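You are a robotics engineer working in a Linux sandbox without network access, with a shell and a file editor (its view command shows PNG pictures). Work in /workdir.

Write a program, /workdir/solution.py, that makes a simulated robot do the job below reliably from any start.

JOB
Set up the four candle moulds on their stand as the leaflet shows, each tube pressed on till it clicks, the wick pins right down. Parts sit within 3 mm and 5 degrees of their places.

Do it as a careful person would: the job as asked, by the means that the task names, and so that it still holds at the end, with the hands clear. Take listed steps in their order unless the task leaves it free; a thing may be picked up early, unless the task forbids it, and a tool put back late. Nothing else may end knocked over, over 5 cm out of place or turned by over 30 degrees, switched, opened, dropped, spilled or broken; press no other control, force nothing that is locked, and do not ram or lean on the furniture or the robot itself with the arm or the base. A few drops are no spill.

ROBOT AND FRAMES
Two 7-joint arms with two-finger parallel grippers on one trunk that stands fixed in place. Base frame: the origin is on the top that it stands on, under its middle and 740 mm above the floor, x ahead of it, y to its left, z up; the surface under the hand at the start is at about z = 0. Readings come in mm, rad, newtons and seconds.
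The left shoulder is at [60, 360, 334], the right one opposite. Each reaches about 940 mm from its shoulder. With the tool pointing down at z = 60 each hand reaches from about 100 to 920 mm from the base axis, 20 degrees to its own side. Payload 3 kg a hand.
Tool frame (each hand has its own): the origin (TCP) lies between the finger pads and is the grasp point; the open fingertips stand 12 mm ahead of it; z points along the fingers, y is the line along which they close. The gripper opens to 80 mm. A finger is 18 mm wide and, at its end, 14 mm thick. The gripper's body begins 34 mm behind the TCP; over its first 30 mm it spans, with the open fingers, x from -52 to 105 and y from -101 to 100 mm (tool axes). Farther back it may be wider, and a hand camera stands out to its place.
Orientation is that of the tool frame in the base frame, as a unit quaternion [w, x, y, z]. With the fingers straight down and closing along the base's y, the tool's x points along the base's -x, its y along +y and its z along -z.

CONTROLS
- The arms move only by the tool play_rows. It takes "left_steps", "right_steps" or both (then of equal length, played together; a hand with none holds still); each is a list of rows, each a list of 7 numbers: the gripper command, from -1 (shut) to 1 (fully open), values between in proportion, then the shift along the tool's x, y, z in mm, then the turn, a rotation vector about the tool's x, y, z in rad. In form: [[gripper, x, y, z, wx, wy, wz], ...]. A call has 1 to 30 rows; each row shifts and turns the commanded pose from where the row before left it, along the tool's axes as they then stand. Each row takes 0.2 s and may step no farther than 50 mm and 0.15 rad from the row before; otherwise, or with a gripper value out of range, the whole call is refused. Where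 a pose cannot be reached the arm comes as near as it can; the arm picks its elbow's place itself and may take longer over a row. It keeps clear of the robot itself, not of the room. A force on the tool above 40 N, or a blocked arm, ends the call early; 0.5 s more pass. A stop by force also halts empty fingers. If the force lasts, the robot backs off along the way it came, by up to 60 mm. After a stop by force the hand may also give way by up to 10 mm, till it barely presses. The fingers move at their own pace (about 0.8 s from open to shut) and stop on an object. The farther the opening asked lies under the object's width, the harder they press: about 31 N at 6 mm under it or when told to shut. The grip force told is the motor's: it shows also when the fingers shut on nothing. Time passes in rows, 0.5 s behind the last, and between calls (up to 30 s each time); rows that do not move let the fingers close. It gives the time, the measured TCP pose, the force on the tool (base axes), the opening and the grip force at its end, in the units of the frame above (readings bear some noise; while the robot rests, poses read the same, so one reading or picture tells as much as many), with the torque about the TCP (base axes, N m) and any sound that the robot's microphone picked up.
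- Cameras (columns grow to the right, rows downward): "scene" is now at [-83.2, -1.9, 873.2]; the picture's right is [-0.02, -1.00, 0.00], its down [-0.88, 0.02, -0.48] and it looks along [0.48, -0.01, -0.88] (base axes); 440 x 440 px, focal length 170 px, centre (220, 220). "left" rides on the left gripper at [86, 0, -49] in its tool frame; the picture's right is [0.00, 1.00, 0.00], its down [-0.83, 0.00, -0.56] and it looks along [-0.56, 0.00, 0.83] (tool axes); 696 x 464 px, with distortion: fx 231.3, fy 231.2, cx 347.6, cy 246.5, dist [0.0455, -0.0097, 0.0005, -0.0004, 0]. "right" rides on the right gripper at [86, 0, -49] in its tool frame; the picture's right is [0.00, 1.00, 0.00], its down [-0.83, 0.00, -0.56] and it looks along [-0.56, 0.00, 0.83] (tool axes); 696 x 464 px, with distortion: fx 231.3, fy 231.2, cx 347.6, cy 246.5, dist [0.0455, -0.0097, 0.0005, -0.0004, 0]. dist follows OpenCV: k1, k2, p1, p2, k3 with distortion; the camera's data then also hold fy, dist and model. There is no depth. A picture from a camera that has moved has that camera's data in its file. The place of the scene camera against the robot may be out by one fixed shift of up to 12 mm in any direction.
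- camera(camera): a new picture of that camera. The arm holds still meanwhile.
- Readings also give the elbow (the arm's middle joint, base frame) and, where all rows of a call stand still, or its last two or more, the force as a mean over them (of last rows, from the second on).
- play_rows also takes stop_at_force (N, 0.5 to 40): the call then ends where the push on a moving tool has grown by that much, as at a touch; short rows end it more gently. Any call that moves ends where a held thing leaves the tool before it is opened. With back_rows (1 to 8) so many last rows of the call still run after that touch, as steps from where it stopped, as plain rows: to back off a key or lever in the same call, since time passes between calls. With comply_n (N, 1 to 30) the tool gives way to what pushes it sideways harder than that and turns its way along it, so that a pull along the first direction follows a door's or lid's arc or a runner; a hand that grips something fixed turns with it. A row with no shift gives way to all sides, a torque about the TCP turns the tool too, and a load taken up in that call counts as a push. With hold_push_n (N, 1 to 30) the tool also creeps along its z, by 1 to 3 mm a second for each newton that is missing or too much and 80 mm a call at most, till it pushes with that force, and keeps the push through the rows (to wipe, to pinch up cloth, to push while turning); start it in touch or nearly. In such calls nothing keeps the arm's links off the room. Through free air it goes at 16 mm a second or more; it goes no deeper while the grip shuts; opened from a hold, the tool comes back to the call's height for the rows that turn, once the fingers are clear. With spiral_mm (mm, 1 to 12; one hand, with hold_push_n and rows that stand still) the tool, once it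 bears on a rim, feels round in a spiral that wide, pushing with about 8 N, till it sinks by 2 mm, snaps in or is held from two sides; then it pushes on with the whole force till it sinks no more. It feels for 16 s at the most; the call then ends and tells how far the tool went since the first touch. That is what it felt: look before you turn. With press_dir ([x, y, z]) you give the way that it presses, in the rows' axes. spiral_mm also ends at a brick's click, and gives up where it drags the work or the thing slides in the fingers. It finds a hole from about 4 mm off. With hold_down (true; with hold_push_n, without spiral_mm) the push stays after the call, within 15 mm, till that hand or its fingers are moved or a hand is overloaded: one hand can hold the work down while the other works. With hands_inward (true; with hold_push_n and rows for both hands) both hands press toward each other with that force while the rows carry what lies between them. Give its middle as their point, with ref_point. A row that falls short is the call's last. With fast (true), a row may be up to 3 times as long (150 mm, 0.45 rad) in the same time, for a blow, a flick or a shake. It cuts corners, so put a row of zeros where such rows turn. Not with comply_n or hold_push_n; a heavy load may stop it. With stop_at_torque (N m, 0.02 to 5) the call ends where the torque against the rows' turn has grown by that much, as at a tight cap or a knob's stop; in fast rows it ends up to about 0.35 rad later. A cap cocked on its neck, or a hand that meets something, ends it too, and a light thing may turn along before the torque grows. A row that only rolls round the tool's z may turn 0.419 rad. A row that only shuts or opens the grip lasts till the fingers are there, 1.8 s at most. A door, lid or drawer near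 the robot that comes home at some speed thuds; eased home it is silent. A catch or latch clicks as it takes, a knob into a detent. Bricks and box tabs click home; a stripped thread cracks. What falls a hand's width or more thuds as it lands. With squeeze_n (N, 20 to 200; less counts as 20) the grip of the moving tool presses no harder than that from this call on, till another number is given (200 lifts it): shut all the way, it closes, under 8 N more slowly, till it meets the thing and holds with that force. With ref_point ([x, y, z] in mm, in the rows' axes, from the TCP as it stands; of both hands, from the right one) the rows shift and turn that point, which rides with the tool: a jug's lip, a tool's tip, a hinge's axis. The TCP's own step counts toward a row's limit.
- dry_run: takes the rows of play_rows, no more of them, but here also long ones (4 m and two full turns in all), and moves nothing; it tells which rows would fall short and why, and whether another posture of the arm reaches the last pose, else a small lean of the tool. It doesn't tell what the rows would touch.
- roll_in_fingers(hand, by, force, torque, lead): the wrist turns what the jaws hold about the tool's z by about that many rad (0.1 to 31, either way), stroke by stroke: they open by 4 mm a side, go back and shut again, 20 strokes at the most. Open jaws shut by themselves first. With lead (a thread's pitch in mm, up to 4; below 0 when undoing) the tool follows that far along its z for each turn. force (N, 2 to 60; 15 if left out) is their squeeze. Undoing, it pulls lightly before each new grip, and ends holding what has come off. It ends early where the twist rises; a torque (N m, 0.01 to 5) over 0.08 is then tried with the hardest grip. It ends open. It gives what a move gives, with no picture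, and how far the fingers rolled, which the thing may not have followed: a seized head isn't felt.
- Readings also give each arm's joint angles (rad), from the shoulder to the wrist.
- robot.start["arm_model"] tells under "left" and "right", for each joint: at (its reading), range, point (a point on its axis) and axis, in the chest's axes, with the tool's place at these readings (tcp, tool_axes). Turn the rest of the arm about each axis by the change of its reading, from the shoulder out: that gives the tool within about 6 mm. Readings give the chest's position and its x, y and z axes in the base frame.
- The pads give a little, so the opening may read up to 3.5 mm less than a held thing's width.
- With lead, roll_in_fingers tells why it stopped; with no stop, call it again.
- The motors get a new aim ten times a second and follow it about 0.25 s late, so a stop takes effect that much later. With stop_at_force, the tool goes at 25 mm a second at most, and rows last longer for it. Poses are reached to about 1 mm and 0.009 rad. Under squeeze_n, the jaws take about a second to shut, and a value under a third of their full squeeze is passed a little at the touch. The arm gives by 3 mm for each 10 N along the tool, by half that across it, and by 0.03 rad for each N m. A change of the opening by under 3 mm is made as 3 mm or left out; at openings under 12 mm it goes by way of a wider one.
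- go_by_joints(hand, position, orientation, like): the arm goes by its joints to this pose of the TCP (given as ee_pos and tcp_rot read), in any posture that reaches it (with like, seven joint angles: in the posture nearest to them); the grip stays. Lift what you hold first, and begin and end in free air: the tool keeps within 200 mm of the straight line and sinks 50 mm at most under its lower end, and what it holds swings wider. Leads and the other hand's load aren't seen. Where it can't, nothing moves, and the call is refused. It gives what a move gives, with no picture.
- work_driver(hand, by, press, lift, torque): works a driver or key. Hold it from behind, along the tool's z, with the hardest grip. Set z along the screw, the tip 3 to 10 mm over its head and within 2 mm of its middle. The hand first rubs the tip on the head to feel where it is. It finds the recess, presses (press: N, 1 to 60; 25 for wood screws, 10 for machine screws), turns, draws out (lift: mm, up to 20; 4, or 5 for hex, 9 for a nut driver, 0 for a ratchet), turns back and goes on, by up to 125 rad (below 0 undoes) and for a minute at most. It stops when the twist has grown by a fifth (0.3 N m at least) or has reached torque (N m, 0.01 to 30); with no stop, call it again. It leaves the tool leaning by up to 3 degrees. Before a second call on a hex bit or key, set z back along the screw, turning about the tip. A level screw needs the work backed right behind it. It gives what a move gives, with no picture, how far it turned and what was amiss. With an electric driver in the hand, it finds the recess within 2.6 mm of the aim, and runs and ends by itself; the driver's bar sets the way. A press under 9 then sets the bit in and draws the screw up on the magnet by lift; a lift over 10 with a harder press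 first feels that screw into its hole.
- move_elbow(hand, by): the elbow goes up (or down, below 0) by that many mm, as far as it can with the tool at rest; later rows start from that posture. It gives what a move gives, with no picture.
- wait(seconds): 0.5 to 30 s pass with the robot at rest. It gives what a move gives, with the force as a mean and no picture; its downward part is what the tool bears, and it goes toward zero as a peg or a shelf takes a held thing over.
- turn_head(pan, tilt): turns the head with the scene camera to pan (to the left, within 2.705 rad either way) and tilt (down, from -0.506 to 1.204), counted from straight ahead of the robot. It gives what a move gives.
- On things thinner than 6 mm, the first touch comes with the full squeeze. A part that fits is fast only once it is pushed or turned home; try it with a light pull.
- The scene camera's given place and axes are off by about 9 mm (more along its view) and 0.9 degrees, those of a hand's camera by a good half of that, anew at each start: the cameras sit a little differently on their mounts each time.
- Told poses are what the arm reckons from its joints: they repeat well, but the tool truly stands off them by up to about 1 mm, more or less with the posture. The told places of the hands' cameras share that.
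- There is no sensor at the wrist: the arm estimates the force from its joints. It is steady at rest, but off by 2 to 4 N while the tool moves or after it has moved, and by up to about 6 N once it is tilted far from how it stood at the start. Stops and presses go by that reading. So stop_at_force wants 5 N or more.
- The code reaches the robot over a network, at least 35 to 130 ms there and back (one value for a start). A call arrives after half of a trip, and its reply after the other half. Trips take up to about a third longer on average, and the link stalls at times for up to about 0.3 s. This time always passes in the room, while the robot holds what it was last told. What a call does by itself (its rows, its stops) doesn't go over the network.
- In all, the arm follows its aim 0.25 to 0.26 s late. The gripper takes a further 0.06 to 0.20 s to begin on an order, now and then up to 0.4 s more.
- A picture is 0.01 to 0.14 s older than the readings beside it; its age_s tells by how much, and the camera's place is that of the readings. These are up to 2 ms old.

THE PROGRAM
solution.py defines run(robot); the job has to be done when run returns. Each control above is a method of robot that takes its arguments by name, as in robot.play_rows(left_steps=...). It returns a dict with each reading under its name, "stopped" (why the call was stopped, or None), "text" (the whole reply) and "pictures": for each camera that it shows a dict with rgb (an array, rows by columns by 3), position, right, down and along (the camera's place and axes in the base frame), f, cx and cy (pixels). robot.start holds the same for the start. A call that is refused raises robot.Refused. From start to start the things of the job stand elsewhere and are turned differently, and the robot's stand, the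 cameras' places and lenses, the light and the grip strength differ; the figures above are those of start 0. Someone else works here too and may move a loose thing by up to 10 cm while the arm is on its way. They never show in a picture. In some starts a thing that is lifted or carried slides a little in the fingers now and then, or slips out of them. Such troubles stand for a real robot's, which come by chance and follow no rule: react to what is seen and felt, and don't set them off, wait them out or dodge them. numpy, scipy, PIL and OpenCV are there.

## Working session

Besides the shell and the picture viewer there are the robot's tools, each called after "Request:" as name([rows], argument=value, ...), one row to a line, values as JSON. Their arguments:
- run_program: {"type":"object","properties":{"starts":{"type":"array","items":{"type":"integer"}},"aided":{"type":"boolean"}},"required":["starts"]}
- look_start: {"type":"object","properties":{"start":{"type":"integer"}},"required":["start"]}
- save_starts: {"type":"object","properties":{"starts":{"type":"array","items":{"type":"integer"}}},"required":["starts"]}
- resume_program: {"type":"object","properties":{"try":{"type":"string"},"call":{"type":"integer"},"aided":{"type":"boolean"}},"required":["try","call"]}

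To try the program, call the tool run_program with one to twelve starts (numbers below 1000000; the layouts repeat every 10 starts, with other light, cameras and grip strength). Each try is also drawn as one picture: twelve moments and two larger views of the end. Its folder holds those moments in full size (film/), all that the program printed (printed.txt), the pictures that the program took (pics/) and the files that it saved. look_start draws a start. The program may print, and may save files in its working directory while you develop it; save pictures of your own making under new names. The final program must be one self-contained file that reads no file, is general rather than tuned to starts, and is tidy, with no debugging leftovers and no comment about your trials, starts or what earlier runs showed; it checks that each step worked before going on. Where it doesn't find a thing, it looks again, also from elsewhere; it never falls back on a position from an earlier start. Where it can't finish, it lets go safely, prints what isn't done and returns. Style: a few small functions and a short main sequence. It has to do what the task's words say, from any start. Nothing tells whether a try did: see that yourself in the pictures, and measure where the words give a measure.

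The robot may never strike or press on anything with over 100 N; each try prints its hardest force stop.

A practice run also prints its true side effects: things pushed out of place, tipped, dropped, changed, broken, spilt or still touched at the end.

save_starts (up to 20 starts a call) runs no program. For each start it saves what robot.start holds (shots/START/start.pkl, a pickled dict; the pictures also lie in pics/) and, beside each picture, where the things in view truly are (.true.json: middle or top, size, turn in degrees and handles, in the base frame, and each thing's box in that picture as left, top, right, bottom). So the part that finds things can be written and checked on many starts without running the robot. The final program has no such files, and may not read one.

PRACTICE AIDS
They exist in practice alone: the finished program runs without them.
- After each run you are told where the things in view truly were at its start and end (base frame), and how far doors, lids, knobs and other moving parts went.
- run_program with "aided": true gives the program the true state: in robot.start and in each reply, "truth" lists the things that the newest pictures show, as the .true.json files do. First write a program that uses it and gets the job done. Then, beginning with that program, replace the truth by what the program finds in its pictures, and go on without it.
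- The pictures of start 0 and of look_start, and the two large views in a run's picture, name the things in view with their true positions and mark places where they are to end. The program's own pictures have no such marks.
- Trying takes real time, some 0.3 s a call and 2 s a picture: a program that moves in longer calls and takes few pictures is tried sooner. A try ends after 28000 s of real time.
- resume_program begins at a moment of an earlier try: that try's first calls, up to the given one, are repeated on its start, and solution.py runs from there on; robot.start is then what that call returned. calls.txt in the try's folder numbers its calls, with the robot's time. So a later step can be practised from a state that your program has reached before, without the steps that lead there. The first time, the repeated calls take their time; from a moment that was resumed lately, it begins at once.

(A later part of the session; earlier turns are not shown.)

```bash
cd /workdir; cat src/a_*.py src/b_*.py src/c_*.py
```

```text
"""Sets up the four candle moulds on their stand: feet, tubes, wick bar, wick pins.

Lengths are in mm and angles in degrees. A pose is a 4 x 4 matrix in the base frame.
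"""
import copy
import itertools
from collections import Counter, namedtuple
from contextlib import suppress

import cv2
import numpy as np
from numpy.linalg import inv
from scipy.optimize import least_squares
from scipy.spatial.transform import Rotation


class NotDone(Exception):
    """A step that did not work."""


# ---------------------------------------------------------------- poses

def frame(position=(0, 0, 0), turn=(0, 0, 0)):
    pose = np.eye(4)
    pose[:3, :3] = cv2.Rodrigues(np.radians(np.asarray(turn, float)))[0]
    pose[:3, 3] = position
    return pose


def level(x=0, y=0, z=0, yaw=0):
    return frame((x, y, z), (0, 0, yaw))


def downward(lean=0):
    """Fingers down, the hand leaning toward its camera's side by that angle."""
    return frame(turn=(0, 180 - lean, 0))


def raised(pose, by):
    return level(z=by) @ pose


def at_height(pose, z):
    return raised(pose, z - pose[2, 3])


def moved(pose, points):
    return points @ pose[:3, :3].T + pose[:3, 3]


def yaw_of(pose):
    return np.degrees(np.arctan2(-pose[0, 1], pose[1, 1]))


def flat(pose, z=0):
    return level(*pose[:2, 3], z, yaw_of(pose))


def between(start, end):
    """Shift and turn that lead from one pose to another, in the axes of the first."""
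    step = inv(start) @ end
    return np.r_[step[:3, 3], Rotation.from_matrix(step[:3, :3]).as_rotvec(degrees=True)]


def length(vectors):
    return np.linalg.norm(vectors, axis=-1)


# ---------------------------------------------------------------- the parts of the set

# Per mould: colour, place along the stand, and the turn after which it looks the same.
MOULDS = {"round": ("red", -108, 15), "square": ("yellow", -36, 90),
          "hexagonal": ("green", 36, 60), "oval": ("purple", 108, 180)}
FOOTPRINTS = {"round": (0, 0, 25), "square": (22, 22, 0), "hexagonal": (3.5, 0, 23), "oval": (8, 0, 20)}
POSTS, BLOCK_HOLES = (-162, 162), (-60, -20, 20, 60)
# Per kind of part: the fingertips' height on it, its seat's height, and how deep it goes into its guide.
TIPS = {"foot": 7, "tube": 59, "bar": 3, "pin": 126, "shaft": 2}
SEATS = {"foot": 11, "tube": 27, "bar": 122, "pin": 13}
DEPTHS = {"foot": 4.6, "tube": 10, "bar": 18, "pin": 123, "shaft": 0}
# An edge shows while the cosine between its outward normal and the way to the camera is in such a range.
NEAR, FAR, ALL = (0.12, 1), (-1, 0.05), (-1, 1)


def ellipse(a, b, count=36):
    """A contour: rows of a point and its outward normal."""
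    t = (np.arange(count) + 0.5) * 2 * np.pi / count
    normals = np.c_[b * np.cos(t), a * np.sin(t)]
    return np.c_[a * np.cos(t), b * np.sin(t), normals / length(normals)[:, None]]


def polygon(corners, spacing):
    rows = []
    for a, b in zip(corners, np.roll(corners, -1, axis=0)):
        count = max(5, int(length(b - a) / spacing))
        normal = np.array([b[1] - a[1], a[0] - b[0]]) / length(b - a)
        rows += [[*(a + (b - a) * (k + 1) / (count + 1)), *normal] for k in range(count)]
    return np.array(rows)


def rectangle(a, b, spacing=8):
    return polygon(np.array([[a, -b], [a, b], [-a, b], [-a, -b]], float), spacing)


def mould(shape, grow=0):
    """The contour of a mould's foot, grown all round."""
    if shape == "square":
        return rectangle(22 + grow, 22 + grow, 4)
    if shape == "hexagonal":
        t = np.radians(np.arange(0, 360, 60))
        return polygon((23 + grow) / np.cos(np.pi / 6) * np.c_[np.cos(t), np.sin(t)], 4)
    a, b = (25, 25) if shape == "round" else (28, 20)
    return ellipse(a + grow, b + grow)


def edge(contour, z, side=ALL, bright=0, x=0):
    """Rows of point, normal, side that shows, and whether the inside (1) or outside (-1) is brighter."""
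    points = np.insert(contour[:, :2] + (x, 0), 2, z, axis=1)
    return np.c_[points, np.insert(contour[:, 2:], 2, 0, axis=1), np.tile((*side, bright), (len(contour), 1))]


def slab(contour, bottom, top):
    """The outline of an upright prism."""
    return [edge(contour, bottom, NEAR), edge(contour, top, FAR)]


class Thing:
    """What a thing looks like and the room it takes, with its origin in the middle of its underside.

    Its colour ends at its outline; its edges are the outline and its other lines.
    Its solids are upright prisms with rounded corners: x, y, half length, half width, radius, top.
    It stands on the table or rides with a carrier: the stand, the pin block or an arm.
    """

    def __init__(self, name, colour, turn, outline, lines, solids, slot=0):
        self.name, self.kind, self.colour, self.turn = name, name.split()[-1], colour, turn
        self.outline, self.edges = np.vstack(outline), np.vstack(outline + lines)
        self.outline[:, 8] = 1
        self.solids = np.array(solids, float)
        self.seat = level(slot, 0, SEATS.get(self.kind, 0))
        self.carrier = self.place = self.fallen = None
        self.source = None      # itself as it stood when it was last picked up
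        self.done = False

    @property
    def pose(self):
        if self.carrier is None:
            return self.place
        return None if self.carrier.pose is None else self.carrier.pose @ self.place

    @property
    def points(self):
        return moved(self.pose, self.edges[:, :3])

    def put(self, pose, carrier=None):
        self.carrier, self.place = carrier, inv(carrier.pose) @ pose if carrier else pose


class Fallen(Thing):
    """The looks of a part that has fallen over, with the part's pose in it and the yaw of a second hand's grasp."""

    def __init__(self, part, lie, cross, name, *looks):
        super().__init__(name, part.colour, *looks)
        self.part, self.lie, self.cross = part, lie, cross


def make_stand():
    rims = [edge(mould(shape, grow), z, ALL, bright, x) for shape, (_, x, _) in MOULDS.items()
            for grow, z, bright in ((4.6, 15.6, 1), (0.65, 14.5, -1))]
    posts = [(x, 0, 0, 0, radius, z) for x in POSTS for radius, z in ((7, 122), (4, 140))]
    return Thing("stand", "blue", 360, slab(rectangle(180, 48), 0, 10), rims, [(0, 0, 180, 48, 0, 10)] + posts)


def make_foot(shape):
    colour, slot, turn = MOULDS[shape]
    outline = [edge(mould(shape, -0.2), 0.8, NEAR), edge(mould(shape), 16, (-0.3, 0.12)),
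               edge(mould(shape, -5.6), 25.8, (-1, -0.45))]
    lines = [edge(mould(shape, 0.1), 16.2, NEAR), edge(mould(shape, -7.7), 26, (-0.3, 1))]
    foot = Thing(f"{shape} foot", colour, turn, outline, lines, [(0, 0, *FOOTPRINTS[shape], 26)], slot)
    foot.fallen = Fallen(foot, frame((0, 0, 26), (180, 0, 0)), 60 if turn == 60 else 90, f"overturned {foot.name}", turn,
                         slab(mould(shape), 10, 25.4), [edge(mould(shape), 25.6, NEAR), edge(ellipse(2.3, 2.3, 8), 26)],
                         foot.solids)
    return foot


def make_tube(shape):
    colour, slot, turn = MOULDS[shape]
    outline = [edge(mould(shape, -0.8), 0, NEAR), edge(mould(shape, -0.8) * (1, 1, -1, -1), 12, (-1, -0.12))]
    lines = [edge(mould(shape, -1.1), 80, ALL, 1), edge(mould(shape, -4.1), 80, ALL, -1)]
    return Thing(f"{shape} tube", colour, turn, outline, lines, [(0, 0, *FOOTPRINTS[shape], 80)], slot)


def make_bar():
    bores = [(x, 2.3) for _, x, _ in MOULDS.values()] + [(x, 4.4) for x in POSTS]
    holes = [edge(ellipse(radius + wider, radius + wider, 12), z, x=x)
             for x, radius in bores for wider, z in ((0, 12.1), (2.2, 13.8))]
    return Thing("wick bar", "wood", 180, slab(rectangle(175.7, 12.9), 0, 13.1), holes, [(0, 0, 176, 13, 0, 14)])


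def make_pin(shape):
    sides = np.array([[0, 2, 0, 1], [0, -2, 0, -1]])
    shaft = [edge(ellipse(2, 2, 16) * (0.35, 0.7, 1, 1), 0, (0.3, 1))] + [edge(sides, z) for z in range(4, 120, 6)]
    head = [edge(ellipse(radius, radius), z, side, -1)
            for radius, z, side in ((8, 123.3, NEAR), (7.7, 139, (-0.3, 0.12)), (6, 140.7, (-1, -0.3)))]
    pin = Thing(f"{shape} mould's pin", "black", 180, head, shaft, [(0, 0, 0, 0, 8, 141)], MOULDS[shape][1])
    lying = [edge(rectangle(9, 8, 3), 8)] + [edge(sides, 8 + x / 21, x=x) for x in range(-128, -12, 6)]
    pin.fallen = Fallen(pin, frame((-132, 0, 2), (0, 87.4, 0)), 180, "fallen pin's shaft", 360, lying, [],
                        [(-62, 0, 70, 8, 0, 16)])
    return pin


def make_block():
    top = rectangle(80, 25)
    return Thing("pin block", "wood", 180, slab(top, 0, 50), [edge(top, 50, NEAR)], [(0, 0, 80, 25, 0, 50)])


def make_leaflet():
    board, slope = edge(rectangle(210, 149, 20), 0), frame((0, -22.5, 135.5), (60, 0, 0))
    board[:, :3], board[:, 3:6] = moved(slope, board[:, :3]), board[:, 3:6] @ slope[:3, :3].T
    steps = [(0, (y + 100) / 2, 212, (100 - y) / 2, 0, 200 + 1.74 * y) for y in range(-100, 50, 15)]
    return Thing("leaflet", "white", 360, [board], [], steps)


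# ---------------------------------------------------------------- seeing

# Hue, its tolerance, and the saturations at which a colour begins to count and counts in full.
COLOURS = {"red": (37, 13, 0.10, 0.25), "yellow": (79, 9, 0.10, 0.28), "green": (148, 25, 0.06, 0.16),
           "blue": (242, 20, 0.05, 0.13), "purple": (312, 25, 0.05, 0.14), "wood": (72, 20, 0.18, 0.28)}
TABLE = np.mgrid[60:640:4, -520:560:4].transpose(1, 2, 0).astype(float)


class Picture:
    """A hand camera's picture, rid of distortion, with what the hand hides masked out."""

    def __init__(self, shot, mount):
        axes = np.array([shot["right"], shot["down"], shot["along"]]).T
        self.told = frame(shot["position"], Rotation.from_matrix(axes).as_rotvec(degrees=True))
        self.pose = self.told @ mount
        self.lens = np.array([[shot["f"], 0, shot["cx"]], [0, shot.get("fy", shot["f"]), shot["cy"]], [0, 0, 1]])
        dist = np.array(shot.get("dist", [0] * 5), float)
        rgb = cv2.GaussianBlur(cv2.undistort(np.float32(shot["rgb"]), self.lens, dist), (0, 0), 0.55)
        self.lab = cv2.cvtColor(rgb / 255, cv2.COLOR_RGB2Lab)

        self.clear = np.uint8(cv2.undistort(np.ones(rgb.shape[:2]), self.lens, dist) > 0.99)
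        self.clear[:5] = self.clear[-25:] = self.clear[:, :5] = self.clear[:, -5:] = 0

        red, green, blue = np.log(rgb + 10).transpose(2, 0, 1)
        chroma = (red - green) / np.sqrt(2) + 1j * (red + green - 2 * blue) / np.sqrt(6)
        grey = (abs(chroma) < 0.13) & (self.clear > 0)
        chroma -= np.percentile(chroma[grey].real, 35) + 1j * np.percentile(chroma[grey].imag, 35)
        self.colours = {"white": 2.5 * green, "black": 2.5 * (np.median(green[grey]) - green)}
        for name, (hue, tolerance, faint, full) in COLOURS.items():
            off = abs(np.angle(chroma * np.exp(-1j * np.radians(hue)), deg=True))
            share = np.clip(3 - 2.5 * off / tolerance, 0, 1) * np.clip((abs(chroma) - faint) / (full - faint), 0, 1)
            self.colours[name] = np.float32(share)

    def without(self, clouds):
        """The picture with all that is masked out which some things, given by their points, cover."""
        rest = copy.copy(self)
        rest.clear = self.clear.copy()
        for points in clouds:
            ahead = points[(points - self.pose[:3, 3]) @ self.pose[:3, 2] > 15]
            if len(ahead):
                hull = cv2.convexHull(np.int32(self.project(ahead)))
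                cv2.fillConvexPoly(rest.clear, hull, 0)
                cv2.polylines(rest.clear, [hull], True, 0, 7)
        return rest

    def project(self, points, camera=None):
        camera = self.pose if camera is None else camera
        rays = (points - camera[:3, 3]) @ (camera[:3, :3] @ self.lens.T)
        return rays[..., :2] / np.maximum(rays[..., 2:], 1e-3)

    def sample(self, image, points):
        """The image's values at these points, and whether the points are in view."""
        u, v = np.moveaxis(np.clip(self.project(points) + 0.5, 0, np.array(image.shape[::-1]) - 1).astype(int), -1, 0)
        return image[v, u], self.clear[v, u] > 0

    def facing(self, edges, pose):
        """Which of the edges lie on the side that shows."""
        sight = moved(inv(pose), self.pose[:3, 3]) - edges[:, :3]
        slant = np.sum(sight * edges[:, 3:6], axis=1) / length(sight)
        return (edges[:, 6] <= slant) & (slant <= edges[:, 7])

    def showing(self, edges, pose):
        return edges[self.facing(edges, pose) & self.sample(self.clear, moved(pose, edges[:, :3]))[1]]

    def edges_near(self, edges, pose, reach, colour=None):
        """Model points, the edge (of one colour, or any) within reach of each in pixels, and the way across it."""
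        edges = self.showing(edges, pose)
        if not len(edges):
            return np.zeros((0, 3)), np.zeros((0, 2)), np.zeros((0, 2))
        at = self.project(moved(pose, edges[:, :3]))
        along = self.project(moved(pose, edges[:, :3] + 0.1 * np.cross((0, 0, 1), edges[:, 3:6]))) - at
        along /= length(along)[:, None] + 1e-12
        across = along[:, ::-1] * (-1, 1)
        offsets = np.arange(-reach - 1, reach + 1.1, 0.5)
        lines = at[:, None] + offsets[:, None] * across[:, None]
        image = cv2.GaussianBlur(40 * self.colours[colour], (0, 0), 1.2) if colour else self.lab
        profile = sum(cv2.remap(image, np.float32(lines + k * along[:, None]), None, cv2.INTER_CUBIC)
                      for k in (-1, 0, 1)) / 3
        slope = np.atleast_3d(profile[:, 2:] - profile[:, :-2])
        strength = np.where(edges[:, 8:] != 0, -edges[:, 8:] * slope[..., 0], length(slope * (1, 1.5, 1.5)))
        before, middle, after = strength[:, :-2], strength[:, 1:-1], strength[:, 2:]
        peaks = (middle >= before) & (middle > after) & (middle > (3 if colour else 1.2))
        best = np.argmax(peaks * middle * np.exp(-(offsets[2:-2] / reach) ** 2), axis=1)
        exact = offsets[2:-2] + 0.25 * (before - after) / np.minimum(before - 2 * middle + after, -1e-6)
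        found = peaks.any(axis=1)
        offset = exact[np.arange(len(best)), best]
        return edges[found, :3], (at + offset[:, None] * across)[found], across[found]


def likeness(thing, pose, pictures, shifts=np.zeros((1, 3))):
    """From 0 to 1: how well the thing's colour ends where it would, at the pose plus each shift."""
    total, count = np.zeros((2, len(shifts)))
    for picture in pictures:
        outline = thing.outline[picture.facing(thing.outline, pose)]
        margin = outline[:, 3:6] * {"leaflet": 8, "shaft": 2}.get(thing.kind, 4)
        (inside, seen), (outside, seen_too) = (
            picture.sample(picture.colours[thing.colour], moved(pose, outline[:, :3] + out) + shifts[:, None])
            for out in (-margin, margin))
        contrast = abs(inside - outside) if thing.kind == "shaft" else inside - outside      # steel may gleam
        total += np.sum(np.clip(contrast, 0, 1) * (seen & seen_too), axis=1)
        count += np.sum(seen & seen_too, axis=1)
    return total / np.maximum(count, 0.15 * len(thing.outline))


def best_near(thing, pose, pictures, span, turns):
    """The likeliest pose on a grid of shifts (up to span) and turns about this one."""
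    shifts = np.mgrid[-span:span:11j, -span:span:11j, 0:1].reshape(3, -1).T
    best = -1, pose
    for turn in turns:
        turned = pose @ level(yaw=turn)
        scores = likeness(thing, turned, pictures, shifts) - 1e-4 * length(shifts) - 1e-4 * abs(turn)
        if scores.max() > best[0]:
            best = scores.max(), level(*shifts[scores.argmax()]) @ turned
    return best


def patches(colour, pictures, z, least):
    """Level poses of the patches of a colour on the table, along their length, with their sizes."""
    points = np.insert(TABLE, 2, z, axis=2)
    values, seen = np.array([picture.sample(picture.colours[colour], points) for picture in pictures]).swapaxes(0, 1)
    share = cv2.GaussianBlur(np.sum(values * seen, axis=0) / np.maximum(seen.sum(axis=0), 1), (0, 0), 1.5)
    count, labels = cv2.connectedComponents(np.uint8(share > least))
    found = []
    for label in sorted(range(1, count), key=lambda k: -share[labels == k].sum()):
        (x, y), (a, b), yaw = cv2.minAreaRect(np.float32(TABLE[labels == label]))
        found.append((level(x, y, 0, yaw + 90 * (b > a)), max(a, b), min(a, b)))
    return found


def fit(edges, pose, pictures, slack, reaches, colour=None, pivot=np.eye(4), mount_slack=(0,) * 6):
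    """Lays the edges on those of the pictures, which may also correct the cameras' places.

    The slack tells how far each coordinate of the pivot, a frame on the thing, may be off.
    Gives the pose and the share of the edge points in view that agree with it.
    """
    slack = np.r_[slack, mount_slack]
    free = np.flatnonzero(slack)

    def unpack(values):
        change = np.zeros(12)
        change[free] = values * slack[free]
        return pose @ pivot @ frame(change[:3], change[3:6]) @ inv(pivot), frame(change[6:9], change[9:])

    def gaps(values):
        place, mount = unpack(values)
        return np.concatenate([np.sum((picture.project(moved(place, points), camera @ mount) - at) * across, axis=1)
                               for picture, camera, (points, at, across) in zip(pictures, cameras, found)])

    def misses(values, scale):
        gap = gaps(values)
        return np.r_[scale * np.sign(gap) * np.sqrt(np.log1p((gap / scale) ** 2)), values]

    cameras, values = [picture.pose for picture in pictures], np.zeros(len(free))
    for reach in reaches:
        found = [picture.edges_near(edges, unpack(values)[0], reach, colour) for picture in pictures]
        values = least_squares(misses, values, args=[max(0.4, reach / 5)], max_nfev=15).x
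        for picture, camera in zip(pictures, cameras):
            picture.pose = camera @ unpack(values)[1]
    place = unpack(values)[0]
    in_view = sum(len(picture.showing(edges, place)) for picture in pictures)
    return place, np.sum(abs(gaps(values)) < 0.7) / max(in_view, 36)


def best(fits):
    return max(fits, key=lambda result: result[1])


def refine(thing, pose, pictures, slack, reach=6, **options):
    """Fits a thing roughly by its colour, then exactly by all its edges; a bar's holes are sought along it."""
    pose, _ = fit(thing.outline, pose, pictures, slack, (reach, reach / 2), thing.colour, **options)
    shifts = range(-8, 9, 2) if thing.kind == "bar" else (0,)
    return best(fit(thing.edges, pose @ level(x), pictures, slack, (3, 2, 2), **options) for x in shifts)
```

```bash
cd /workdir; cat src/d_*.py src/e_*.py src/f_*.py
```

```text
# ---------------------------------------------------------------- room for the hand

# Solids as they stand: x, y, yaw, half length, half width, radius, top.
MAST_FOOT = np.array([(40, 0, 0, 40, 30, 0, 130)])
MAST_AND_WALLS = np.array([(0, 0, 0, 0, 0, 48, 2000), (900, 0, 0, 200, 900, 0, 2000), (0, 850, 0, 900, 200, 0, 2000)])
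ARM_BASES = np.array([(60, y, 0, 0, 0, 82, 2000) for y in (-360, 360)])


def box(x, y, z):
    """Points all over the surface of a box."""
    axes = [np.linspace(low, high, int((high - low) / 9) + 2) for low, high in (x, y, z)]
    points = np.stack(np.meshgrid(*axes), -1).reshape(-1, 3)
    return points[np.isclose(points.T, np.transpose([x, y, z])[..., None]).any(axis=(0, 1))]


BODY = np.vstack([box((-21, 21), (-101, 101), (-70, -34)), box((-31, 31), (-101, 101), (-110, -70)),
                  box((-52, -21), (-17, 17), (-80, -44)), box((28, 80), (-6, 6), (-98, -68)),
                  box((72, 108), (-13, 13), (-82, -48)),
                  *[edge(ellipse(50, 50), z)[:, :3] for z in range(-270, -100, 15)]])


WRIST = 210          # from the grasp point back to the wrist
JOINT = 88           # from there to the joint that bends the wrist
HOUSING = np.array([(x - JOINT, y, z) for x, z, *_ in ellipse(55, 55, 16) for y in range(-100, 101, 20)])


def fingers(opening):
    """Points of either finger, in the tool's frame."""
    inner = opening / 2
    finger = np.vstack([box((-9, 9), (inner, inner + 14), (-8, 12)), box((-10, 10), (inner, inner + 27), (-34, -20))])
    return finger, finger * (1, -1, 1)


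def solids_at(thing, pose):
    return np.array([(*moved(pose, np.array([x, y, 0]))[:2], yaw_of(pose), a, b, radius, pose[2, 3] + top)
                     for x, y, a, b, radius, top in thing.solids])


def beside(points, solids):
    """The level distance of each point from each solid, below zero within it."""
    x, y, yaw, a, b, radius, _ = solids.T
    spot = (points[:, :1] - x + 1j * (points[:, 1:2] - y)) * np.exp(-1j * np.radians(yaw))
    along, across = abs(spot.real) - a, abs(spot.imag) - b
    return np.hypot(along.clip(0), across.clip(0)) + np.maximum(along, across).clip(None, 0) - radius


def clearance(points, solids):
    middle = points.mean(axis=0)
    solids = solids[beside(middle[None], solids)[0] < length(points[:, :2] - middle[:2]).max() + 30]
    return np.maximum(beside(points, solids), 1.5 * (points[:, 2:] - solids[:, 6])).min(initial=30)


def rise_over(points, solids):
    """How far the points have to rise to pass over the solids."""
    return (solids[:, 6] + 15 - points[:, 2:])[beside(points, solids) < 12].max(initial=-np.inf)


# ---------------------------------------------------------------- arms

class Arm:
    """One arm with its gripper and hand camera."""

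    def __init__(self, robot, hand):
        self.robot, self.hand, self.reading = robot, hand, robot.start
        self.side = 1 if hand == "left" else -1
        self.shoulder = np.array([60.0, 360.0 * self.side, 334.0])
        self.rest = level(410, 490 * self.side, 400) @ downward()
        self.upright = level(590, 330 * self.side, 300) @ downward()      # here the upper arm stands upright
        self.opening, self.clicked = 80, False
        self.mount = np.eye(4)      # how the camera sits off its told place

    def read(self, name):
        return self.reading[f"{self.hand}_{name}"]

    @property
    def pose(self):
        w, x, y, z = self.read("tcp_rot")
        return frame(self.read("ee_pos"), Rotation.from_quat([x, y, z, w]).as_rotvec(degrees=True))

    def polar(self, pose):
        """Radius, bearing and height of the wrist, roll off the middle of its range, and lean."""
        x, y, z = pose[:3, 3] - WRIST * pose[:3, 2] - self.shoulder
        bearing, yaw = np.degrees(np.arctan2(y, x)), yaw_of(pose)
        roll = (yaw - bearing + 45 * self.side + 180) % 360 - 180
        return np.r_[np.hypot(x, y), bearing, z, roll, between(level(yaw=yaw) @ downward(), pose)[3:]]

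    def from_polar(self, radius, bearing, z, roll, *lean):
        wrist = level(*self.shoulder, bearing) @ level(radius, 0, z, roll - 45 * self.side)
        return wrist @ downward() @ frame(turn=lean) @ level(z=WRIST)

    def wrist(self, pose):
        """The wrist's frame at a pose of the tool: z along the tool, x away from the shoulder."""
        wrist = pose @ level(z=-WRIST)
        x, y, _ = (wrist[:3, 3] - self.shoulder) * (1, 1, 0) @ wrist[:3, :3]
        return wrist @ level(yaw=np.degrees(np.arctan2(y, x)))

    def bulk(self, pose):
        """Points all over the hand and the wrist's housing, but for the fingers."""
        return np.vstack([moved(pose, BODY), moved(self.wrist(pose), HOUSING)])

    def ease(self, pose):
        """The least margin to the limits of reach and of wrist roll, to the mast, the arms' bases and the walls."""
        radius, _, _, roll = self.polar(pose)[:4]
        wrist, joint = moved(self.wrist(pose), np.array([(0, 0, 0), (-JOINT, 0, 0)]))
        span = length(joint - self.shoulder)
        mast = length(np.linspace(self.shoulder, wrist)[:, :2]).min()
        other = length(wrist[:2] - self.shoulder[:2] * (1, -1))
        base = beside(pose[None, :, 3], ARM_BASES).min()
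        return min(span - 215, 706 - span, radius - 200, 2 * (160 - abs(roll)), 3 * (mast - 115),
                   other - 200, base - 40, 570 - abs(wrist[1]), 630 - wrist[0])

    def arc(self, start, goal, parts):
        a, b = self.polar(start), self.polar(goal)
        return [self.from_polar(*(a + (b - a) * t)) for t in np.linspace(0, 1, parts + 1)]

    def rows(self, poses):
        steps = [between(a, b) for a, b in zip(poses, poses[1:])]
        return [[self.opening / 40 - 1, *s[:3].tolist(), *np.radians(s[3:]).tolist()] for s in steps]

    def play(self, rows, **options):
        """Plays rows; tells whether they ran without a stop."""
        for first in range(0, len(rows), 30):
            self.reading = self.robot.play_rows(**{f"{self.hand}_steps": rows[first:first + 30]}, **options)
            self.clicked |= "snap" in str(self.reading.get("heard"))
            if "left the tool" in str(self.reading["stopped"]):
                raise NotDone(f"a part slipped out of the {self.hand} hand")
            if self.reading["stopped"]:
                return False
        return True

    def stay(self, **options):
        return self.play(self.rows([np.eye(4)] * 2), **options)

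    def move(self, goal, step=45, **options):
        probe = np.array(self.rows(self.arc(self.pose, goal, 12)))
        parts = 12 * max(length(probe[:, 1:4]).max() / step, length(probe[:, 4:]).max() / 0.14)
        return self.play(self.rows(self.arc(self.pose, goal, int(parts) + 1)), **options)

    def go(self, goal, **options):
        if not self.move(goal, **options) or length(between(self.pose, goal)) > 8:
            raise NotDone(f"the {self.hand} hand did not get where it should")

    def sweep(self, goal):
        """A long move through free air, in legs between which the elbow is kept up and so off the wall."""
        change = abs(self.polar(goal) - self.polar(self.pose))
        for pose in self.arc(self.pose, goal, int(max(change / (200, 25, 300, 70, 25, 25, 25))) + 1)[1:]:
            upright = level(*self.shoulder, self.polar(self.pose)[1])
            if abs(moved(inv(upright), self.read("elbow"))[1]) > 70:
                self.reading = self.robot.move_elbow(hand=self.hand, by=200)
            self.go(pose)

    def twisted(self):
        """Whether the upper arm is rolled half round, which forces the elbow out toward the wall."""
        return abs(self.read("joint angles")[2]) > np.pi / 2

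    def swing(self, goal, joints):
        """Goes by the joints, into the posture nearest to these angles."""
        x, y, z, w = Rotation.from_matrix(goal[:3, :3]).as_quat().tolist()
        with suppress(self.robot.Refused):
            self.reading = self.robot.go_by_joints(hand=self.hand, position=goal[:3, 3].tolist(),
                                                   orientation=[w, x, y, z], like=joints)

    def grip(self, opening):
        self.opening = float(np.clip(opening, 0, 80))
        self.stay()
        return self.read("width")

    def holding(self):
        self.reading = self.robot.wait(seconds=1)
        return self.opening == 0 and self.read("width") > 1

    def snap(self):
        picture = Picture(self.robot.camera(camera=self.hand)["pictures"][self.hand], self.mount)
        return picture.without(moved(self.pose, finger) for finger in fingers(self.read("width")))

    def reaches(self, waypoints, margin, side):
        """Whether the arm can follow a path that is shifted by a margin backward and to one side."""
        poses = [self.pose]
        for goal in waypoints:
            poses += self.arc(poses[-1], level(-margin, margin * side) @ goal, 4)[1:]
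        try:
            return "fall short" not in self.robot.dry_run(**{f"{self.hand}_steps": self.rows(poses)})["text"]
        except self.robot.Refused:
            return False


# ---------------------------------------------------------------- what is where

SURE, CERTAIN = 0.45, 0.6      # the matches from which a thing counts as seen, and as seen beyond doubt
ON_TABLE, NEAR_TABLE = (3, 3, 0, 0, 0, 5), (3, 3, 1, 0, 0, 5)
# Where the left hand looks from: x, y, z, yaw. The right hand's places mirror them.
VIEWS = [(380, 30, 340, 60), (250, 40, 340, 0), (360, 40, 340, -180), (310, 40, 220, -135), (290, 0, 220, -20)]
SIDE_VIEWS = [(400, 300, 300, 45), (480, 330, 300, -90), (400, 330, 300, -180)]


def calibrate(stand, pose, pictures):
    """Fits the stand, from a rough pose, together with how the camera sits on its mount; gives the agreement too."""
    pictures = [copy.copy(picture) for picture in pictures]
    pose, _ = fit(stand.outline, pose, pictures, (10, 10, 0, 0, 0, 3), (16, 8, 4), stand.colour,
                  mount_slack=(10, 10, 10, 1, 1, 1))
    pose, agreement = fit(stand.edges, pose, pictures, ON_TABLE, (5, 5, 3, 2, 2), mount_slack=(5, 5, 5, 0.5, 0.5, 0.5))
    return (pose, inv(pictures[0].told) @ pictures[0].pose), agreement


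def find_stand(stand, shots):
    """Finds the stand in the pictures of both arms, which calibrates their cameras; tells whether it did."""
    for plate, *_ in patches(stand.colour, sum(shots.values(), []), 8, 0.2)[:2]:
        fits = [best(calibrate(stand, plate @ level(yaw=turn), pictures) for turn in (0, 180))
                for pictures in shots.values()]
        if min(agreement for _, agreement in fits) > CERTAIN:
            for arm, ((pose, arm.mount), _) in zip(shots, fits):
                stand.put(pose)
                for picture in shots[arm]:
                    picture.pose = picture.told @ arm.mount
            return True
    return False


def register(picture, stand):
    """The picture with its place corrected by the stand, if that shows well in it."""
    exact = copy.copy(picture)
    _, agreement = fit(stand.edges, stand.pose, [exact], (0,) * 6, (3, 2), mount_slack=(1, 1, 1, 0.3, 0.3, 0.3))
    return exact if agreement > SURE else picture


def match(thing, pose, pictures):
    """How well a thing shows near a level pose, and its exact pose there."""
    if thing.kind == "leaflet":
        return likeness(thing, pose, pictures)[0], pose
    if thing.kind == "shaft":
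        exact, score = fit(thing.edges, pose, pictures, ON_TABLE, (3, 2, 2))
    else:
        exact, score = refine(thing, pose, pictures, NEAR_TABLE)
    if thing.kind != "tube":
        score = (score + likeness(thing, exact, pictures)[0]) / 2
    return score, flat(exact, pose[2, 3])


def seeds(thing, pictures):
    """Where a thing may be on the table: poses, each with the span and the turns to try about it."""
    if thing.kind == "leaflet":
        return [(level(x, y, 0, -90), 50, range(-40, 41, 5)) for x in (500, 600, 700) for y in range(-300, 301, 100)]
    if thing.kind == "shaft":
        return [(pose, 6, range(0, 360, 3)) for pose, size, _ in patches(thing.colour, pictures, 8, 0.6) if size < 60]
    z, least = (6, 0.08) if thing.kind == "tube" else (thing.solids[0, 5] / 2, 0.4)
    poses = [pose for pose, *_ in patches(thing.colour, pictures, z, least)[:6]]
    if thing.kind in ("foot", "tube"):
        return [(pose, 25, range(0, thing.turn, 10)) for pose in poses]
    ahead = np.array([1, 0, 0]) if thing.pose is None else thing.pose[:3, 0]
    return [(pose @ level(yaw=180 * (pose[:3, 0] @ ahead < 0)), 25, range(-9, 10, 3)) for pose in poses]


def search(thing, pictures, solids):
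    """The best match for a thing anywhere on the table between some solids, and its pose."""
    found = [(0, None)]
    free = [seed for seed in seeds(thing, pictures) if beside(seed[0][None, :, 3], solids).min() > 0]
    for pose, span, turns in free[:21]:
        _, pose = best_near(thing, pose, pictures, span, turns)
        score, pose = best_near(thing, pose, pictures, 5, range(-4, 5))
        if score > 0.05:
            found.append(match(thing, pose, pictures))
    return max(found, key=lambda result: result[0])


def in_view(thing, pictures, share=0.3):
    return any(picture.sample(picture.clear, thing.points)[1].mean() > share for picture in pictures)


class Bench:
    """The arms, and the things on the table as last seen."""

    def __init__(self, robot):
        self.arms = [Arm(robot, "left"), Arm(robot, "right")]
        self.stand, self.bar, self.block, self.leaflet = make_stand(), make_bar(), make_block(), make_leaflet()
        self.feet = [make_foot(shape) for shape in MOULDS]
        self.tubes = [make_tube(shape) for shape in MOULDS]
        self.pins = [make_pin(shape) for shape in MOULDS]
        self.parts = [self.bar, *self.feet, *self.tubes, *self.pins]
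        self.things = [self.stand, self.leaflet, self.block, *self.parts]
        for pin, x in zip(self.pins, BLOCK_HOLES):
            pin.carrier, pin.place = self.block, level(x, 0, 6)
        self.failures = Counter()

    def known(self):
        """The things whose poses are known, each as it looks now."""
        return [look for thing in self.things for look in (thing, thing.fallen) if look and look.pose is not None]

    def missing(self):
        known = self.known()
        return [thing for thing in self.things if thing not in known and thing.fallen not in known]

    def solids(self, but=None):
        others = [thing for thing in self.known() if not but or but not in (thing, thing.carrier)]
        return np.vstack([MAST_FOOT, *(solids_at(thing, thing.pose) for thing in others)])

    def other(self, arm):
        return self.arms[arm is self.arms[0]]

    def load(self, arm):
        return next((thing for thing in self.known() if thing.carrier is arm), None)

    def route(self, arm, start, goal, least, load=None, held=None, bounds=()):
        """The two corners of a path up from a pose and across to over a goal, high enough to clear everything."""
        points = np.vstack([*fingers(80)] + ([moved(held, load.edges[:, :3])] if load else []))
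        solids = np.vstack([self.solids(but=load), *bounds])
        z = max(pose[2, 3] + rise_over(np.vstack([arm.bulk(pose), moved(pose, points)]), solids)
                for pose in arm.arc(at_height(start, 300), at_height(goal, 300), 24))
        return [at_height(start, max(z, start[2, 3])), at_height(goal, max(z, least))]

    def travel(self, arm, goal, least):
        load = self.load(arm)
        for corner in self.route(arm, arm.pose, goal, least, load, load and load.place):
            arm.sweep(corner)

    def park(self, arm):
        """Takes an arm out of the other's way, drawing it in first if it is stretched toward the wall."""
        radius, bearing, *others = arm.polar(arm.pose)
        if radius > 580 and abs(bearing) < 55:
            self.travel(arm, arm.from_polar(560, bearing, *others), least=arm.pose[2, 3])
        if length(between(arm.pose, arm.rest)) > 10:
            self.travel(arm, arm.rest, least=arm.rest[2, 3])

    def straighten(self, arm):
        """Rolls a twisted upper arm back, where it stands upright and the tool can stay in place."""
        if arm.twisted():
            self.travel(arm, arm.upright, least=arm.upright[2, 3])
            arm.swing(arm.pose, [0, 0, 0, *arm.read("joint angles")[3:]])

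    def look_round(self, arm, views):
        pictures = []
        for x, y, z, yaw in views:
            arm.go(at_height(arm.pose, max(z, arm.pose[2, 3])))
            arm.sweep(level(x, y * arm.side, z, yaw * arm.side) @ downward())
            pictures.append(arm.snap())
        self.park(arm)
        return pictures

    def survey(self):
        """Looks over the whole table with both hands, and again from the sides if anything is missing."""
        shots = {arm: [] for arm in self.arms}
        for views in (VIEWS, SIDE_VIEWS):
            for arm in self.arms:
                shots[arm] += self.look_round(arm, views)
            if self.stand.pose is None and not find_stand(self.stand, shots):
                continue
            pictures = [register(picture, self.stand) for picture in sum(shots.values(), [])]
            self.follow(pictures)
            for thing in self.missing():
                if not thing.carrier:
                    self.find(thing, pictures)
            if not self.missing():
                return
        raise NotDone(f"the {self.missing()[0].name} was not found")

    def find(self, thing, pictures):
        """Finds a thing on the table; one that was in hand may also lie fallen, or be back in a hole."""
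        looks = [thing, thing.fallen] if thing.source and thing.fallen else [thing]
        found = [(*search(look, pictures, self.solids()), None, look) for look in looks if look.kind != "pin"]
        homes = [(self.stand.pose @ thing.seat, self.stand), (thing.source.pose, thing.source.carrier)] if thing.source else []
        found += [(match(thing, pose, pictures)[0], pose, carrier, thing) for pose, carrier in homes if carrier]
        score, pose, carrier, look = max(found, key=lambda result: result[0])
        if score > SURE - 0.1 * (look.kind == "shaft"):
            look.put(pose, carrier)

    def follow(self, pictures):
        """Follows the things on the table that have moved, by one picture only a short way; gives those seen."""
        sure, far = (CERTAIN, 130) if len(pictures) == 1 else (SURE, np.inf)
        seen = []
        for thing in self.known():
            if thing.carrier or thing.kind == "leaflet" or not in_view(thing, pictures):
                continue
            score, _ = match(thing, thing.pose, pictures)
            if score < SURE:
                better, pose = search(thing, pictures, self.solids(but=thing))
                if better < max(sure, score + 0.25) or length(between(thing.pose, pose)[:3]) > far:
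                    continue
                thing.put(pose)
            seen.append(thing)
        return seen
```

```bash
cd /workdir; cat src/g_*.py src/h_*.py
```

```text
# ---------------------------------------------------------------- choosing a grasp

PLAY = 14            # how much wider than a part the fingers open
LEANS = (-45, -30, -20, -10, 0, 10, 20, 30, 45)
# A grasp with the part's poses at its start and its end, and whether that end is only a stop on the way.
Way = namedtuple("Way", "cost grasp start goal aside")


class Grasp:
    """One arm's hold on a part: the tool's pose on it, the part's width there, and what speaks against it."""

    def __init__(self, arm, part, yaw=0, shift=0, lean=0, play=PLAY):
        tip = moved(downward(lean), fingers(0)[0])[:, 2].min()
        self.arm, self.part, self.yaw, self.lean = arm, part, yaw, lean
        self.key = arm, part, yaw, shift, lean
        self.tool = level(yaw=yaw) @ level(shift, 0, TIPS[part.kind] - tip) @ downward(lean)
        askew = min(turn % min(part.turn, 90) for turn in (yaw, -yaw))
        points = moved(inv(flat(self.tool)), part.edges[:, :3])
        self.width = np.ptp(points[abs(points[:, 0]) < 30, 1]) + askew / 8      # with the corners
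        self.opening = self.width + play
        self.cost = (0.3 * abs(lean) + 75 * (shift / abs(part.edges[:, 0]).max()) ** 2
                     + askew + min(abs(yaw), 10) + 5 * (PLAY - play))

    def postures(self, pose, solids, turn):
        """The best few of the part's like poses in which the hand has room: cost, wrist roll and pose."""
        found = []
        for like in (pose @ level(yaw=yaw) for yaw in range(0, 360, turn or self.part.turn)):
            tool = like @ self.tool
            ease = min(self.arm.ease(at_height(tool, z)) for z in (tool[2, 3], 125, 300))
            if ease > 0:
                bulk = self.arm.bulk(tool)
                room = min(clearance(bulk, np.vstack([solids, solids_at(self.part, like)])), bulk[:, 2].min())
                gap = clearance(moved(tool, np.vstack(fingers(self.opening))), solids)
                if room > 4 and gap > 2:
                    found.append((120 / room + 50 / gap + 200 / (ease + 10), self.arm.polar(tool)[3], like))
        return sorted(found, key=lambda posture: posture[0])[:4]


def grasps(arms, part, rough=False):
    """Rough grasps, askew on a part, off its middle or with little play, will do to lay it aside."""
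    yaws, plays = (0,), (PLAY, PLAY / 2) if rough and part.kind == "bar" else (PLAY,)
    shifts = {"bar": range(-160, 161, 20), "shaft": (-40, -55, -70)}.get(part.kind, (0,))
    if rough and part.kind in ("foot", "tube"):
        yaws, shifts = [yaw for yaw in range(-75, 91, 15) if -part.turn < 2 * yaw <= part.turn], (0, -6, 6)
    return [Grasp(arm, part, *numbers) for arm in arms for numbers in itertools.product(yaws, shifts, LEANS, plays)]


def holds(candidates, pose, solids, turn=None):
    return {grasp: postures for grasp in candidates if (postures := grasp.postures(pose, solids, turn))}


def ways(takes, goal, solids, aside=False):
    """The ways from some holds to a goal in one grasp, the best first."""
    found = [Way(grasp.cost + take + give + 0.02 * abs(new_roll - roll), grasp, start, end, aside)
             for grasp, gives in holds(takes, goal, solids).items()
             for (take, roll, start), (give, new_roll, end) in itertools.product(takes[grasp], gives)]
    return sorted(found, key=lambda way: way.cost)


def look_height(part):
    return 200 + TIPS[part.kind] / 2


def first_possible(bench, candidates, margin):
    """The best way whose path is clear and, by some margin, within its arm's reach."""
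    tried = Counter()
    for way in sorted(candidates, key=lambda way: way.cost + 15 * bench.failures[way.grasp.key]):
        arm, part, tool = way.grasp.arm, way.grasp.part, way.grasp.tool
        tried[way.grasp, way.start.tobytes()] += 1
        if tried[way.grasp, way.start.tobytes()] > 2 or len(tried) > 80:
            continue
        bench.park(bench.other(arm))
        take, give = way.start @ tool, way.goal @ tool
        path = [*bench.route(arm, arm.pose, take, look_height(part), bounds=MAST_AND_WALLS), take,
                *bench.route(arm, take, give, give[2, 3] + DEPTHS[part.kind] + 20, part, inv(tool), MAST_AND_WALLS),
                give, at_height(give, 300)]
        if max(pose[2, 3] for pose in path) < 450 and all(arm.reaches(path, margin, side) for side in (-1, 1)):
            return way
    return None


def detours(bench, part, takes, solids, later):
    """Ways from some holds to the nearest free spots from which the part can go to its seat later."""
    finals = holds(grasps(bench.arms, part), bench.stand.pose @ part.seat, later)
    spots = [level(x, y, 0, yaw) for x in range(120, 540, 40) for y in range(-440, 441, 40)
             for yaw in range(0, part.turn, 45)]
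    found = []
    for spot in sorted(spots, key=lambda spot: length(spot[:2, 3] - part.pose[:2, 3])):
        if takes and len(found) < 15 and beside(moved(spot, part.edges[:, :3]), solids).min() > 20:
            onward = [way._replace(start=way.goal, goal=way.start) for way in ways(finals, spot, later)[:3]]
            there = onward and ways(takes, spot, solids, aside=True)
            if there:
                then = first_possible(bench, onward, 8)
                found.append([way._replace(cost=way.cost + then.cost) for way in there if then])
    return sum(found, [])


def plan(bench, part, coming=(), held=None):
    """A way to a part's seat, or aside if that is hard, given that some parts are to be set before it."""
    solids = np.vstack([bench.solids(but=part), MAST_AND_WALLS, ARM_BASES])
    later = np.vstack([solids, *(solids_at(other, bench.stand.pose @ other.seat) for other in coming)])
    in_hand = held and {held: [(0, 0, part.pose)]}
    takes = in_hand or holds(grasps(bench.arms, part), part.pose, later, turn=15 if part.kind == "pin" else None)
    direct = ways(takes, bench.stand.pose @ part.seat, later)
    way = first_possible(bench, [way for way in direct if way.cost < 50], 8)
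    if not way and part.kind != "pin":
        takes = in_hand or holds(grasps(bench.arms, part, rough=True), part.pose, solids)
        direct += detours(bench, part, takes, solids, later)
    return way or first_possible(bench, direct, 8) or first_possible(bench, direct, 0)


def plan_pick_up(bench, fallen):
    """A way on which one hand takes a fallen part up to its place of rest."""
    solids = np.vstack([bench.solids(but=fallen), MAST_AND_WALLS, ARM_BASES])
    steep = [grasp for grasp in grasps(bench.arms, fallen, rough=True)
             if abs(grasp.yaw) <= 15 and -30 <= grasp.lean <= 20]
    return first_possible(bench, [Way(grasp.cost + cost, grasp, start, grasp.arm.rest @ inv(grasp.tool), True)
                                  for grasp, postures in holds(steep, fallen.pose, solids).items()
                                  for cost, _, start in postures], 0)


# ---------------------------------------------------------------- handling

HOVER = 40           # the height over a grasp from which the hand takes its last look
TOUCH, FIRM = 8, 34  # N


def locate(bench, thing, picture, last):
    """Takes a close look at a thing on the table, which has to show in the last one, and follows what has moved."""
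    if thing in bench.follow([picture]):
        thing.put(match(thing, thing.pose, [picture])[1])
    elif last or in_view(thing, [picture], 0.7):
        if thing is not bench.block:
            thing.put(None)
        raise NotDone(f"the {thing.name} was not seen")


def locate_stand(bench, picture):
    """Takes a close look at the stand, as far as it shows past the parts on it."""
    stand = bench.stand
    picture = picture.without(part.points[part.edges[:, 2] < 30] for part in bench.parts if part.carrier is stand)
    pose, agreement = fit(stand.edges, flat(stand.pose), [picture], (2, 2, 1, 0.15, 0.15, 1), (5, 3, 2))
    if agreement > SURE:
        stand.put(pose)
    elif agreement < SURE / 2 and in_view(stand, [picture], 0.15):
        raise NotDone("the stand was not seen")


def shut(grasp):
    arm, part = grasp.arm, grasp.part
    if not 0.7 * grasp.width - 2 < arm.grip(0) < grasp.width + 4:
        raise NotDone(f"the {part.name} was not gripped")
    part.put(arm.pose @ inv(grasp.tool), arm)


def take(bench, way):
    """Picks a part up, unless things have moved since the way was planned; tells whether it did."""
    arm, part, tool = way.grasp.arm, way.grasp.part, way.grasp.tool
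    planned, like = bench.solids(), inv(part.pose) @ way.start
    arm.grip(way.grasp.opening)
    bench.travel(arm, way.start @ tool, least=look_height(part))
    for last in (False, True):
        if part.carrier is not bench.stand:
            locate(bench, part.carrier or part, arm.snap(), last)
        if max(length(between(way.start, part.pose @ like)), *length((bench.solids() - planned)[:, :2])) > 6:
            return False
        arm.go(raised(part.pose @ like @ tool, HOVER))
    part.place = part.place @ like
    part.source = copy.copy(part)
    part.put(None)
    arm.go(part.source.pose @ tool, stop_at_force=10)
    shut(way.grasp)
    arm.go(raised(arm.pose, 45 if part.kind == "pin" else 20), step=10)
    return True


def hand_over(bench, first):
    """Passes a fallen part, which has turned straight in the first grasp, to the other hand; gives that one's grasp."""
    giver, taker, fallen = first.arm, bench.other(first.arm), first.part
    second = Grasp(taker, fallen.part, fallen.cross)
    roll = 0 if fallen.kind == "shaft" else -fallen.cross / 2
    meeting = level(440, 0, 430, -90 * taker.side) @ downward(90) @ level(yaw=roll)
    offer = meeting @ inv(fallen.lie @ second.tool) @ level(yaw=-first.yaw) @ first.tool
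    bench.park(giver)
    giver.sweep(offer)
    taker.grip(second.opening)
    taker.sweep(meeting @ level(z=-HOVER))
    taker.go(meeting, stop_at_force=10)
    shut(second)
    fallen.put(None)
    giver.grip(first.opening)
    giver.go(offer @ level(z=-HOVER))
    bench.park(giver)
    bench.park(taker)
    return second


def weigh_up(part, picture):
    """Sees how a part sits in the fingers, in which it may have slid down and tipped."""
    tool, poses = inv(part.place), [raised(part.pose, -slide) for slide in (0, 4, 8)]
    if part.kind == "pin":
        tip, rest = part.edges[part.edges[:, 2] == 0], part.edges[part.edges[:, 2] > 0]
        pose, _ = best(fit(rest, pose, [picture], (3, 1, 3, 1, 0, 0), (5, 3, 2), pivot=tool) for pose in poses)
        pose, _ = fit(tip, pose, [picture], (0, 0, 0, 0, 10, 0), (14, 5, 2), pivot=tool)
    else:
        fits = [refine(part, pose, [picture], (1, 0.5, 1, 0.5, 1, 1), 8, pivot=tool) for pose in poses]
        pose, _ = best((pose, agreement - 0.02 * length(between(part.pose, pose)[:3])) for pose, agreement in fits)
    part.put(pose, part.carrier)


def seat_of(bench, part, picture):
    """The part's seat as a close picture shows it; a pin's is found by the holes of the bar."""
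    if part.kind == "pin":
        picture = picture.without(pin.points[pin.edges[:, 2] > 120] for pin in bench.pins if pin.carrier is bench.stand)
        bar, _ = fit(bench.bar.edges, flat(bench.bar.pose, SEATS["bar"]), [picture], (1, 2, 0, 0, 0, 0.5), (4, 3, 2))
        seat = bar @ inv(bench.bar.seat) @ part.seat
    else:
        locate_stand(bench, picture)
        seat = bench.stand.pose @ part.seat
    return flat(seat, seat[2, 3])


def aim(bench, part, like):
    """The tool's pose at which the part in its fingers is in its seat."""
    picture = part.carrier.snap()
    weigh_up(part, picture)
    return seat_of(bench, part, picture.without([part.points])) @ like @ inv(part.place)


def lower(arm, goal):
    """Goes down till it touches; tells how far above the goal that is."""
    arm.move(raised(goal, -7), step=5, stop_at_force=TOUCH)
    return arm.pose[2, 3] - goal[2, 3]


def feel(arm):
    """Feels round for the opening, pushing lightly downward."""
    arm.stay(hold_push_n=TOUCH, spiral_mm=4, press_dir=(-arm.pose[2, :3]).tolist())


def press(arm):
    """Presses down harder and harder till it clicks; tells whether it did."""
    for _ in range(16):
        if arm.clicked or arm.read("force")[2] > FIRM:
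            break
        arm.play(arm.rows([arm.pose, raised(arm.pose, -1.5)]))
    arm.play(arm.rows([arm.pose, raised(arm.pose, 0.3 * max(arm.read("force")[2] - 3, 0))]))
    return arm.clicked


def insert(bench, way):
    """Carries the part in hand to the stand and lets it down into its seat; a pin may slide the last of the way."""
    arm, part = way.grasp.arm, way.grasp.part
    depth, like = DEPTHS[part.kind], inv(bench.stand.pose @ part.seat) @ way.goal
    nearly, goal = 21 if part.kind == "pin" else min(depth - 2, 6), way.goal @ inv(part.place)
    # A bar would hide the stand, and a pin's tip shows best against the plain wood between two holes.
    aside = {"bar": (0, 90, 0), "pin": (-36 * np.sign(part.seat[0, 3]), 0, 0)}.get(part.kind, (0, 0, 0))
    lookout = level(*bench.stand.pose[:3, :3] @ aside)
    bench.travel(arm, lookout @ goal, least=goal[2, 3] + depth + 22)
    for _ in range(4):
        goal = aim(bench, part, like)
        arm.go(lookout @ raised(goal, depth + 12))
        goal = aim(bench, part, like)
        arm.go(raised(goal, depth + 12))
        arm.clicked = False
        if lower(arm, goal) > nearly:
            if part.kind != "pin":
                feel(arm)
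            lower(arm, at_height(arm.pose, goal[2, 3]))
        if arm.pose[2, 3] - goal[2, 3] < nearly and (part.kind != "tube" or press(arm)):
            return
        arm.go(at_height(arm.pose, goal[2, 3] + depth + 22), step=20)
        arm.go(lookout @ arm.pose)
    raise NotDone(f"the {part.name} did not go in")


def set_down(bench, part, pose):
    """Lowers the part in hand to a pose on the table or, feeling its way from higher up, in a hole."""
    arm = part.carrier
    bench.travel(arm, pose @ inv(part.place), least=TIPS[part.kind] + 60)
    weigh_up(part, arm.snap())
    goal = pose @ inv(part.place)
    arm.go(raised(goal, 15) if pose[2, 3] < 1 else at_height(goal, arm.pose[2, 3]))
    if lower(arm, goal) > 6:
        raise NotDone(f"the {part.name} could not be set down")


def release(grasp, pose, carrier=None):
    """Opens the fingers, which leaves the part at that pose, and goes up."""
    grasp.arm.grip(grasp.opening)
    grasp.part.put(pose, carrier)
    grasp.arm.go(raised(grasp.arm.pose, HOVER + 10))


def seated(bench, part, picture):
    """Whether a part shows in its seat; if it is stuck on the way there, that is noted as its pose."""
    seat = seat_of(bench, part, picture)
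    edges = part.edges[part.edges[:, 2] > (120 if part.kind == "pin" else 5)]
    slack = (2, 1, 3, 0, 0, 0) if part.kind == "pin" else (1, 1, 2, 2, 2, 2)
    pose, agreement = best(fit(edges, raised(seat, height), [picture], slack, (6, 3, 2)) for height in range(0, 21, 4))
    if agreement < SURE:
        part.put(None)
        raise NotDone(f"the {part.name} does not show in its seat")
    part.put(flat(pose, max(pose[2, 3], seat[2, 3])), bench.stand)
    if agreement < CERTAIN or length(moved(pose, edges[:, :3]) - moved(seat, edges[:, :3])).max() > 4:
        return False
    part.put(bench.stand.pose @ part.seat, bench.stand)
    return True


def deliver(bench, way):
    """Takes the part in hand to the end of its way and leaves it there."""
    part = way.grasp.part
    if way.aside:
        set_down(bench, part, way.goal)
        release(way.grasp, flat(part.pose))
    else:
        insert(bench, way)
        release(way.grasp, bench.stand.pose @ part.seat, bench.stand)
        part.done = part.kind == "tube" or seated(bench, part, way.grasp.arm.snap())


def let_go(bench, arm):
    """Puts what a hand still holds back where it was, or else down where it is, then opens and lifts the hand."""
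    part = bench.load(arm)
    try:
        if part and arm.holding():
            set_down(bench, part, part.source.pose)
    except NotDone:
        if arm.holding():
            lower(arm, raised(arm.pose, -part.points[:, 2].min()))
    if part:
        part.put(None)
    arm.grip(arm.read("width") + PLAY)
    arm.move(at_height(arm.pose, max(arm.pose[2, 3], 320)))
```

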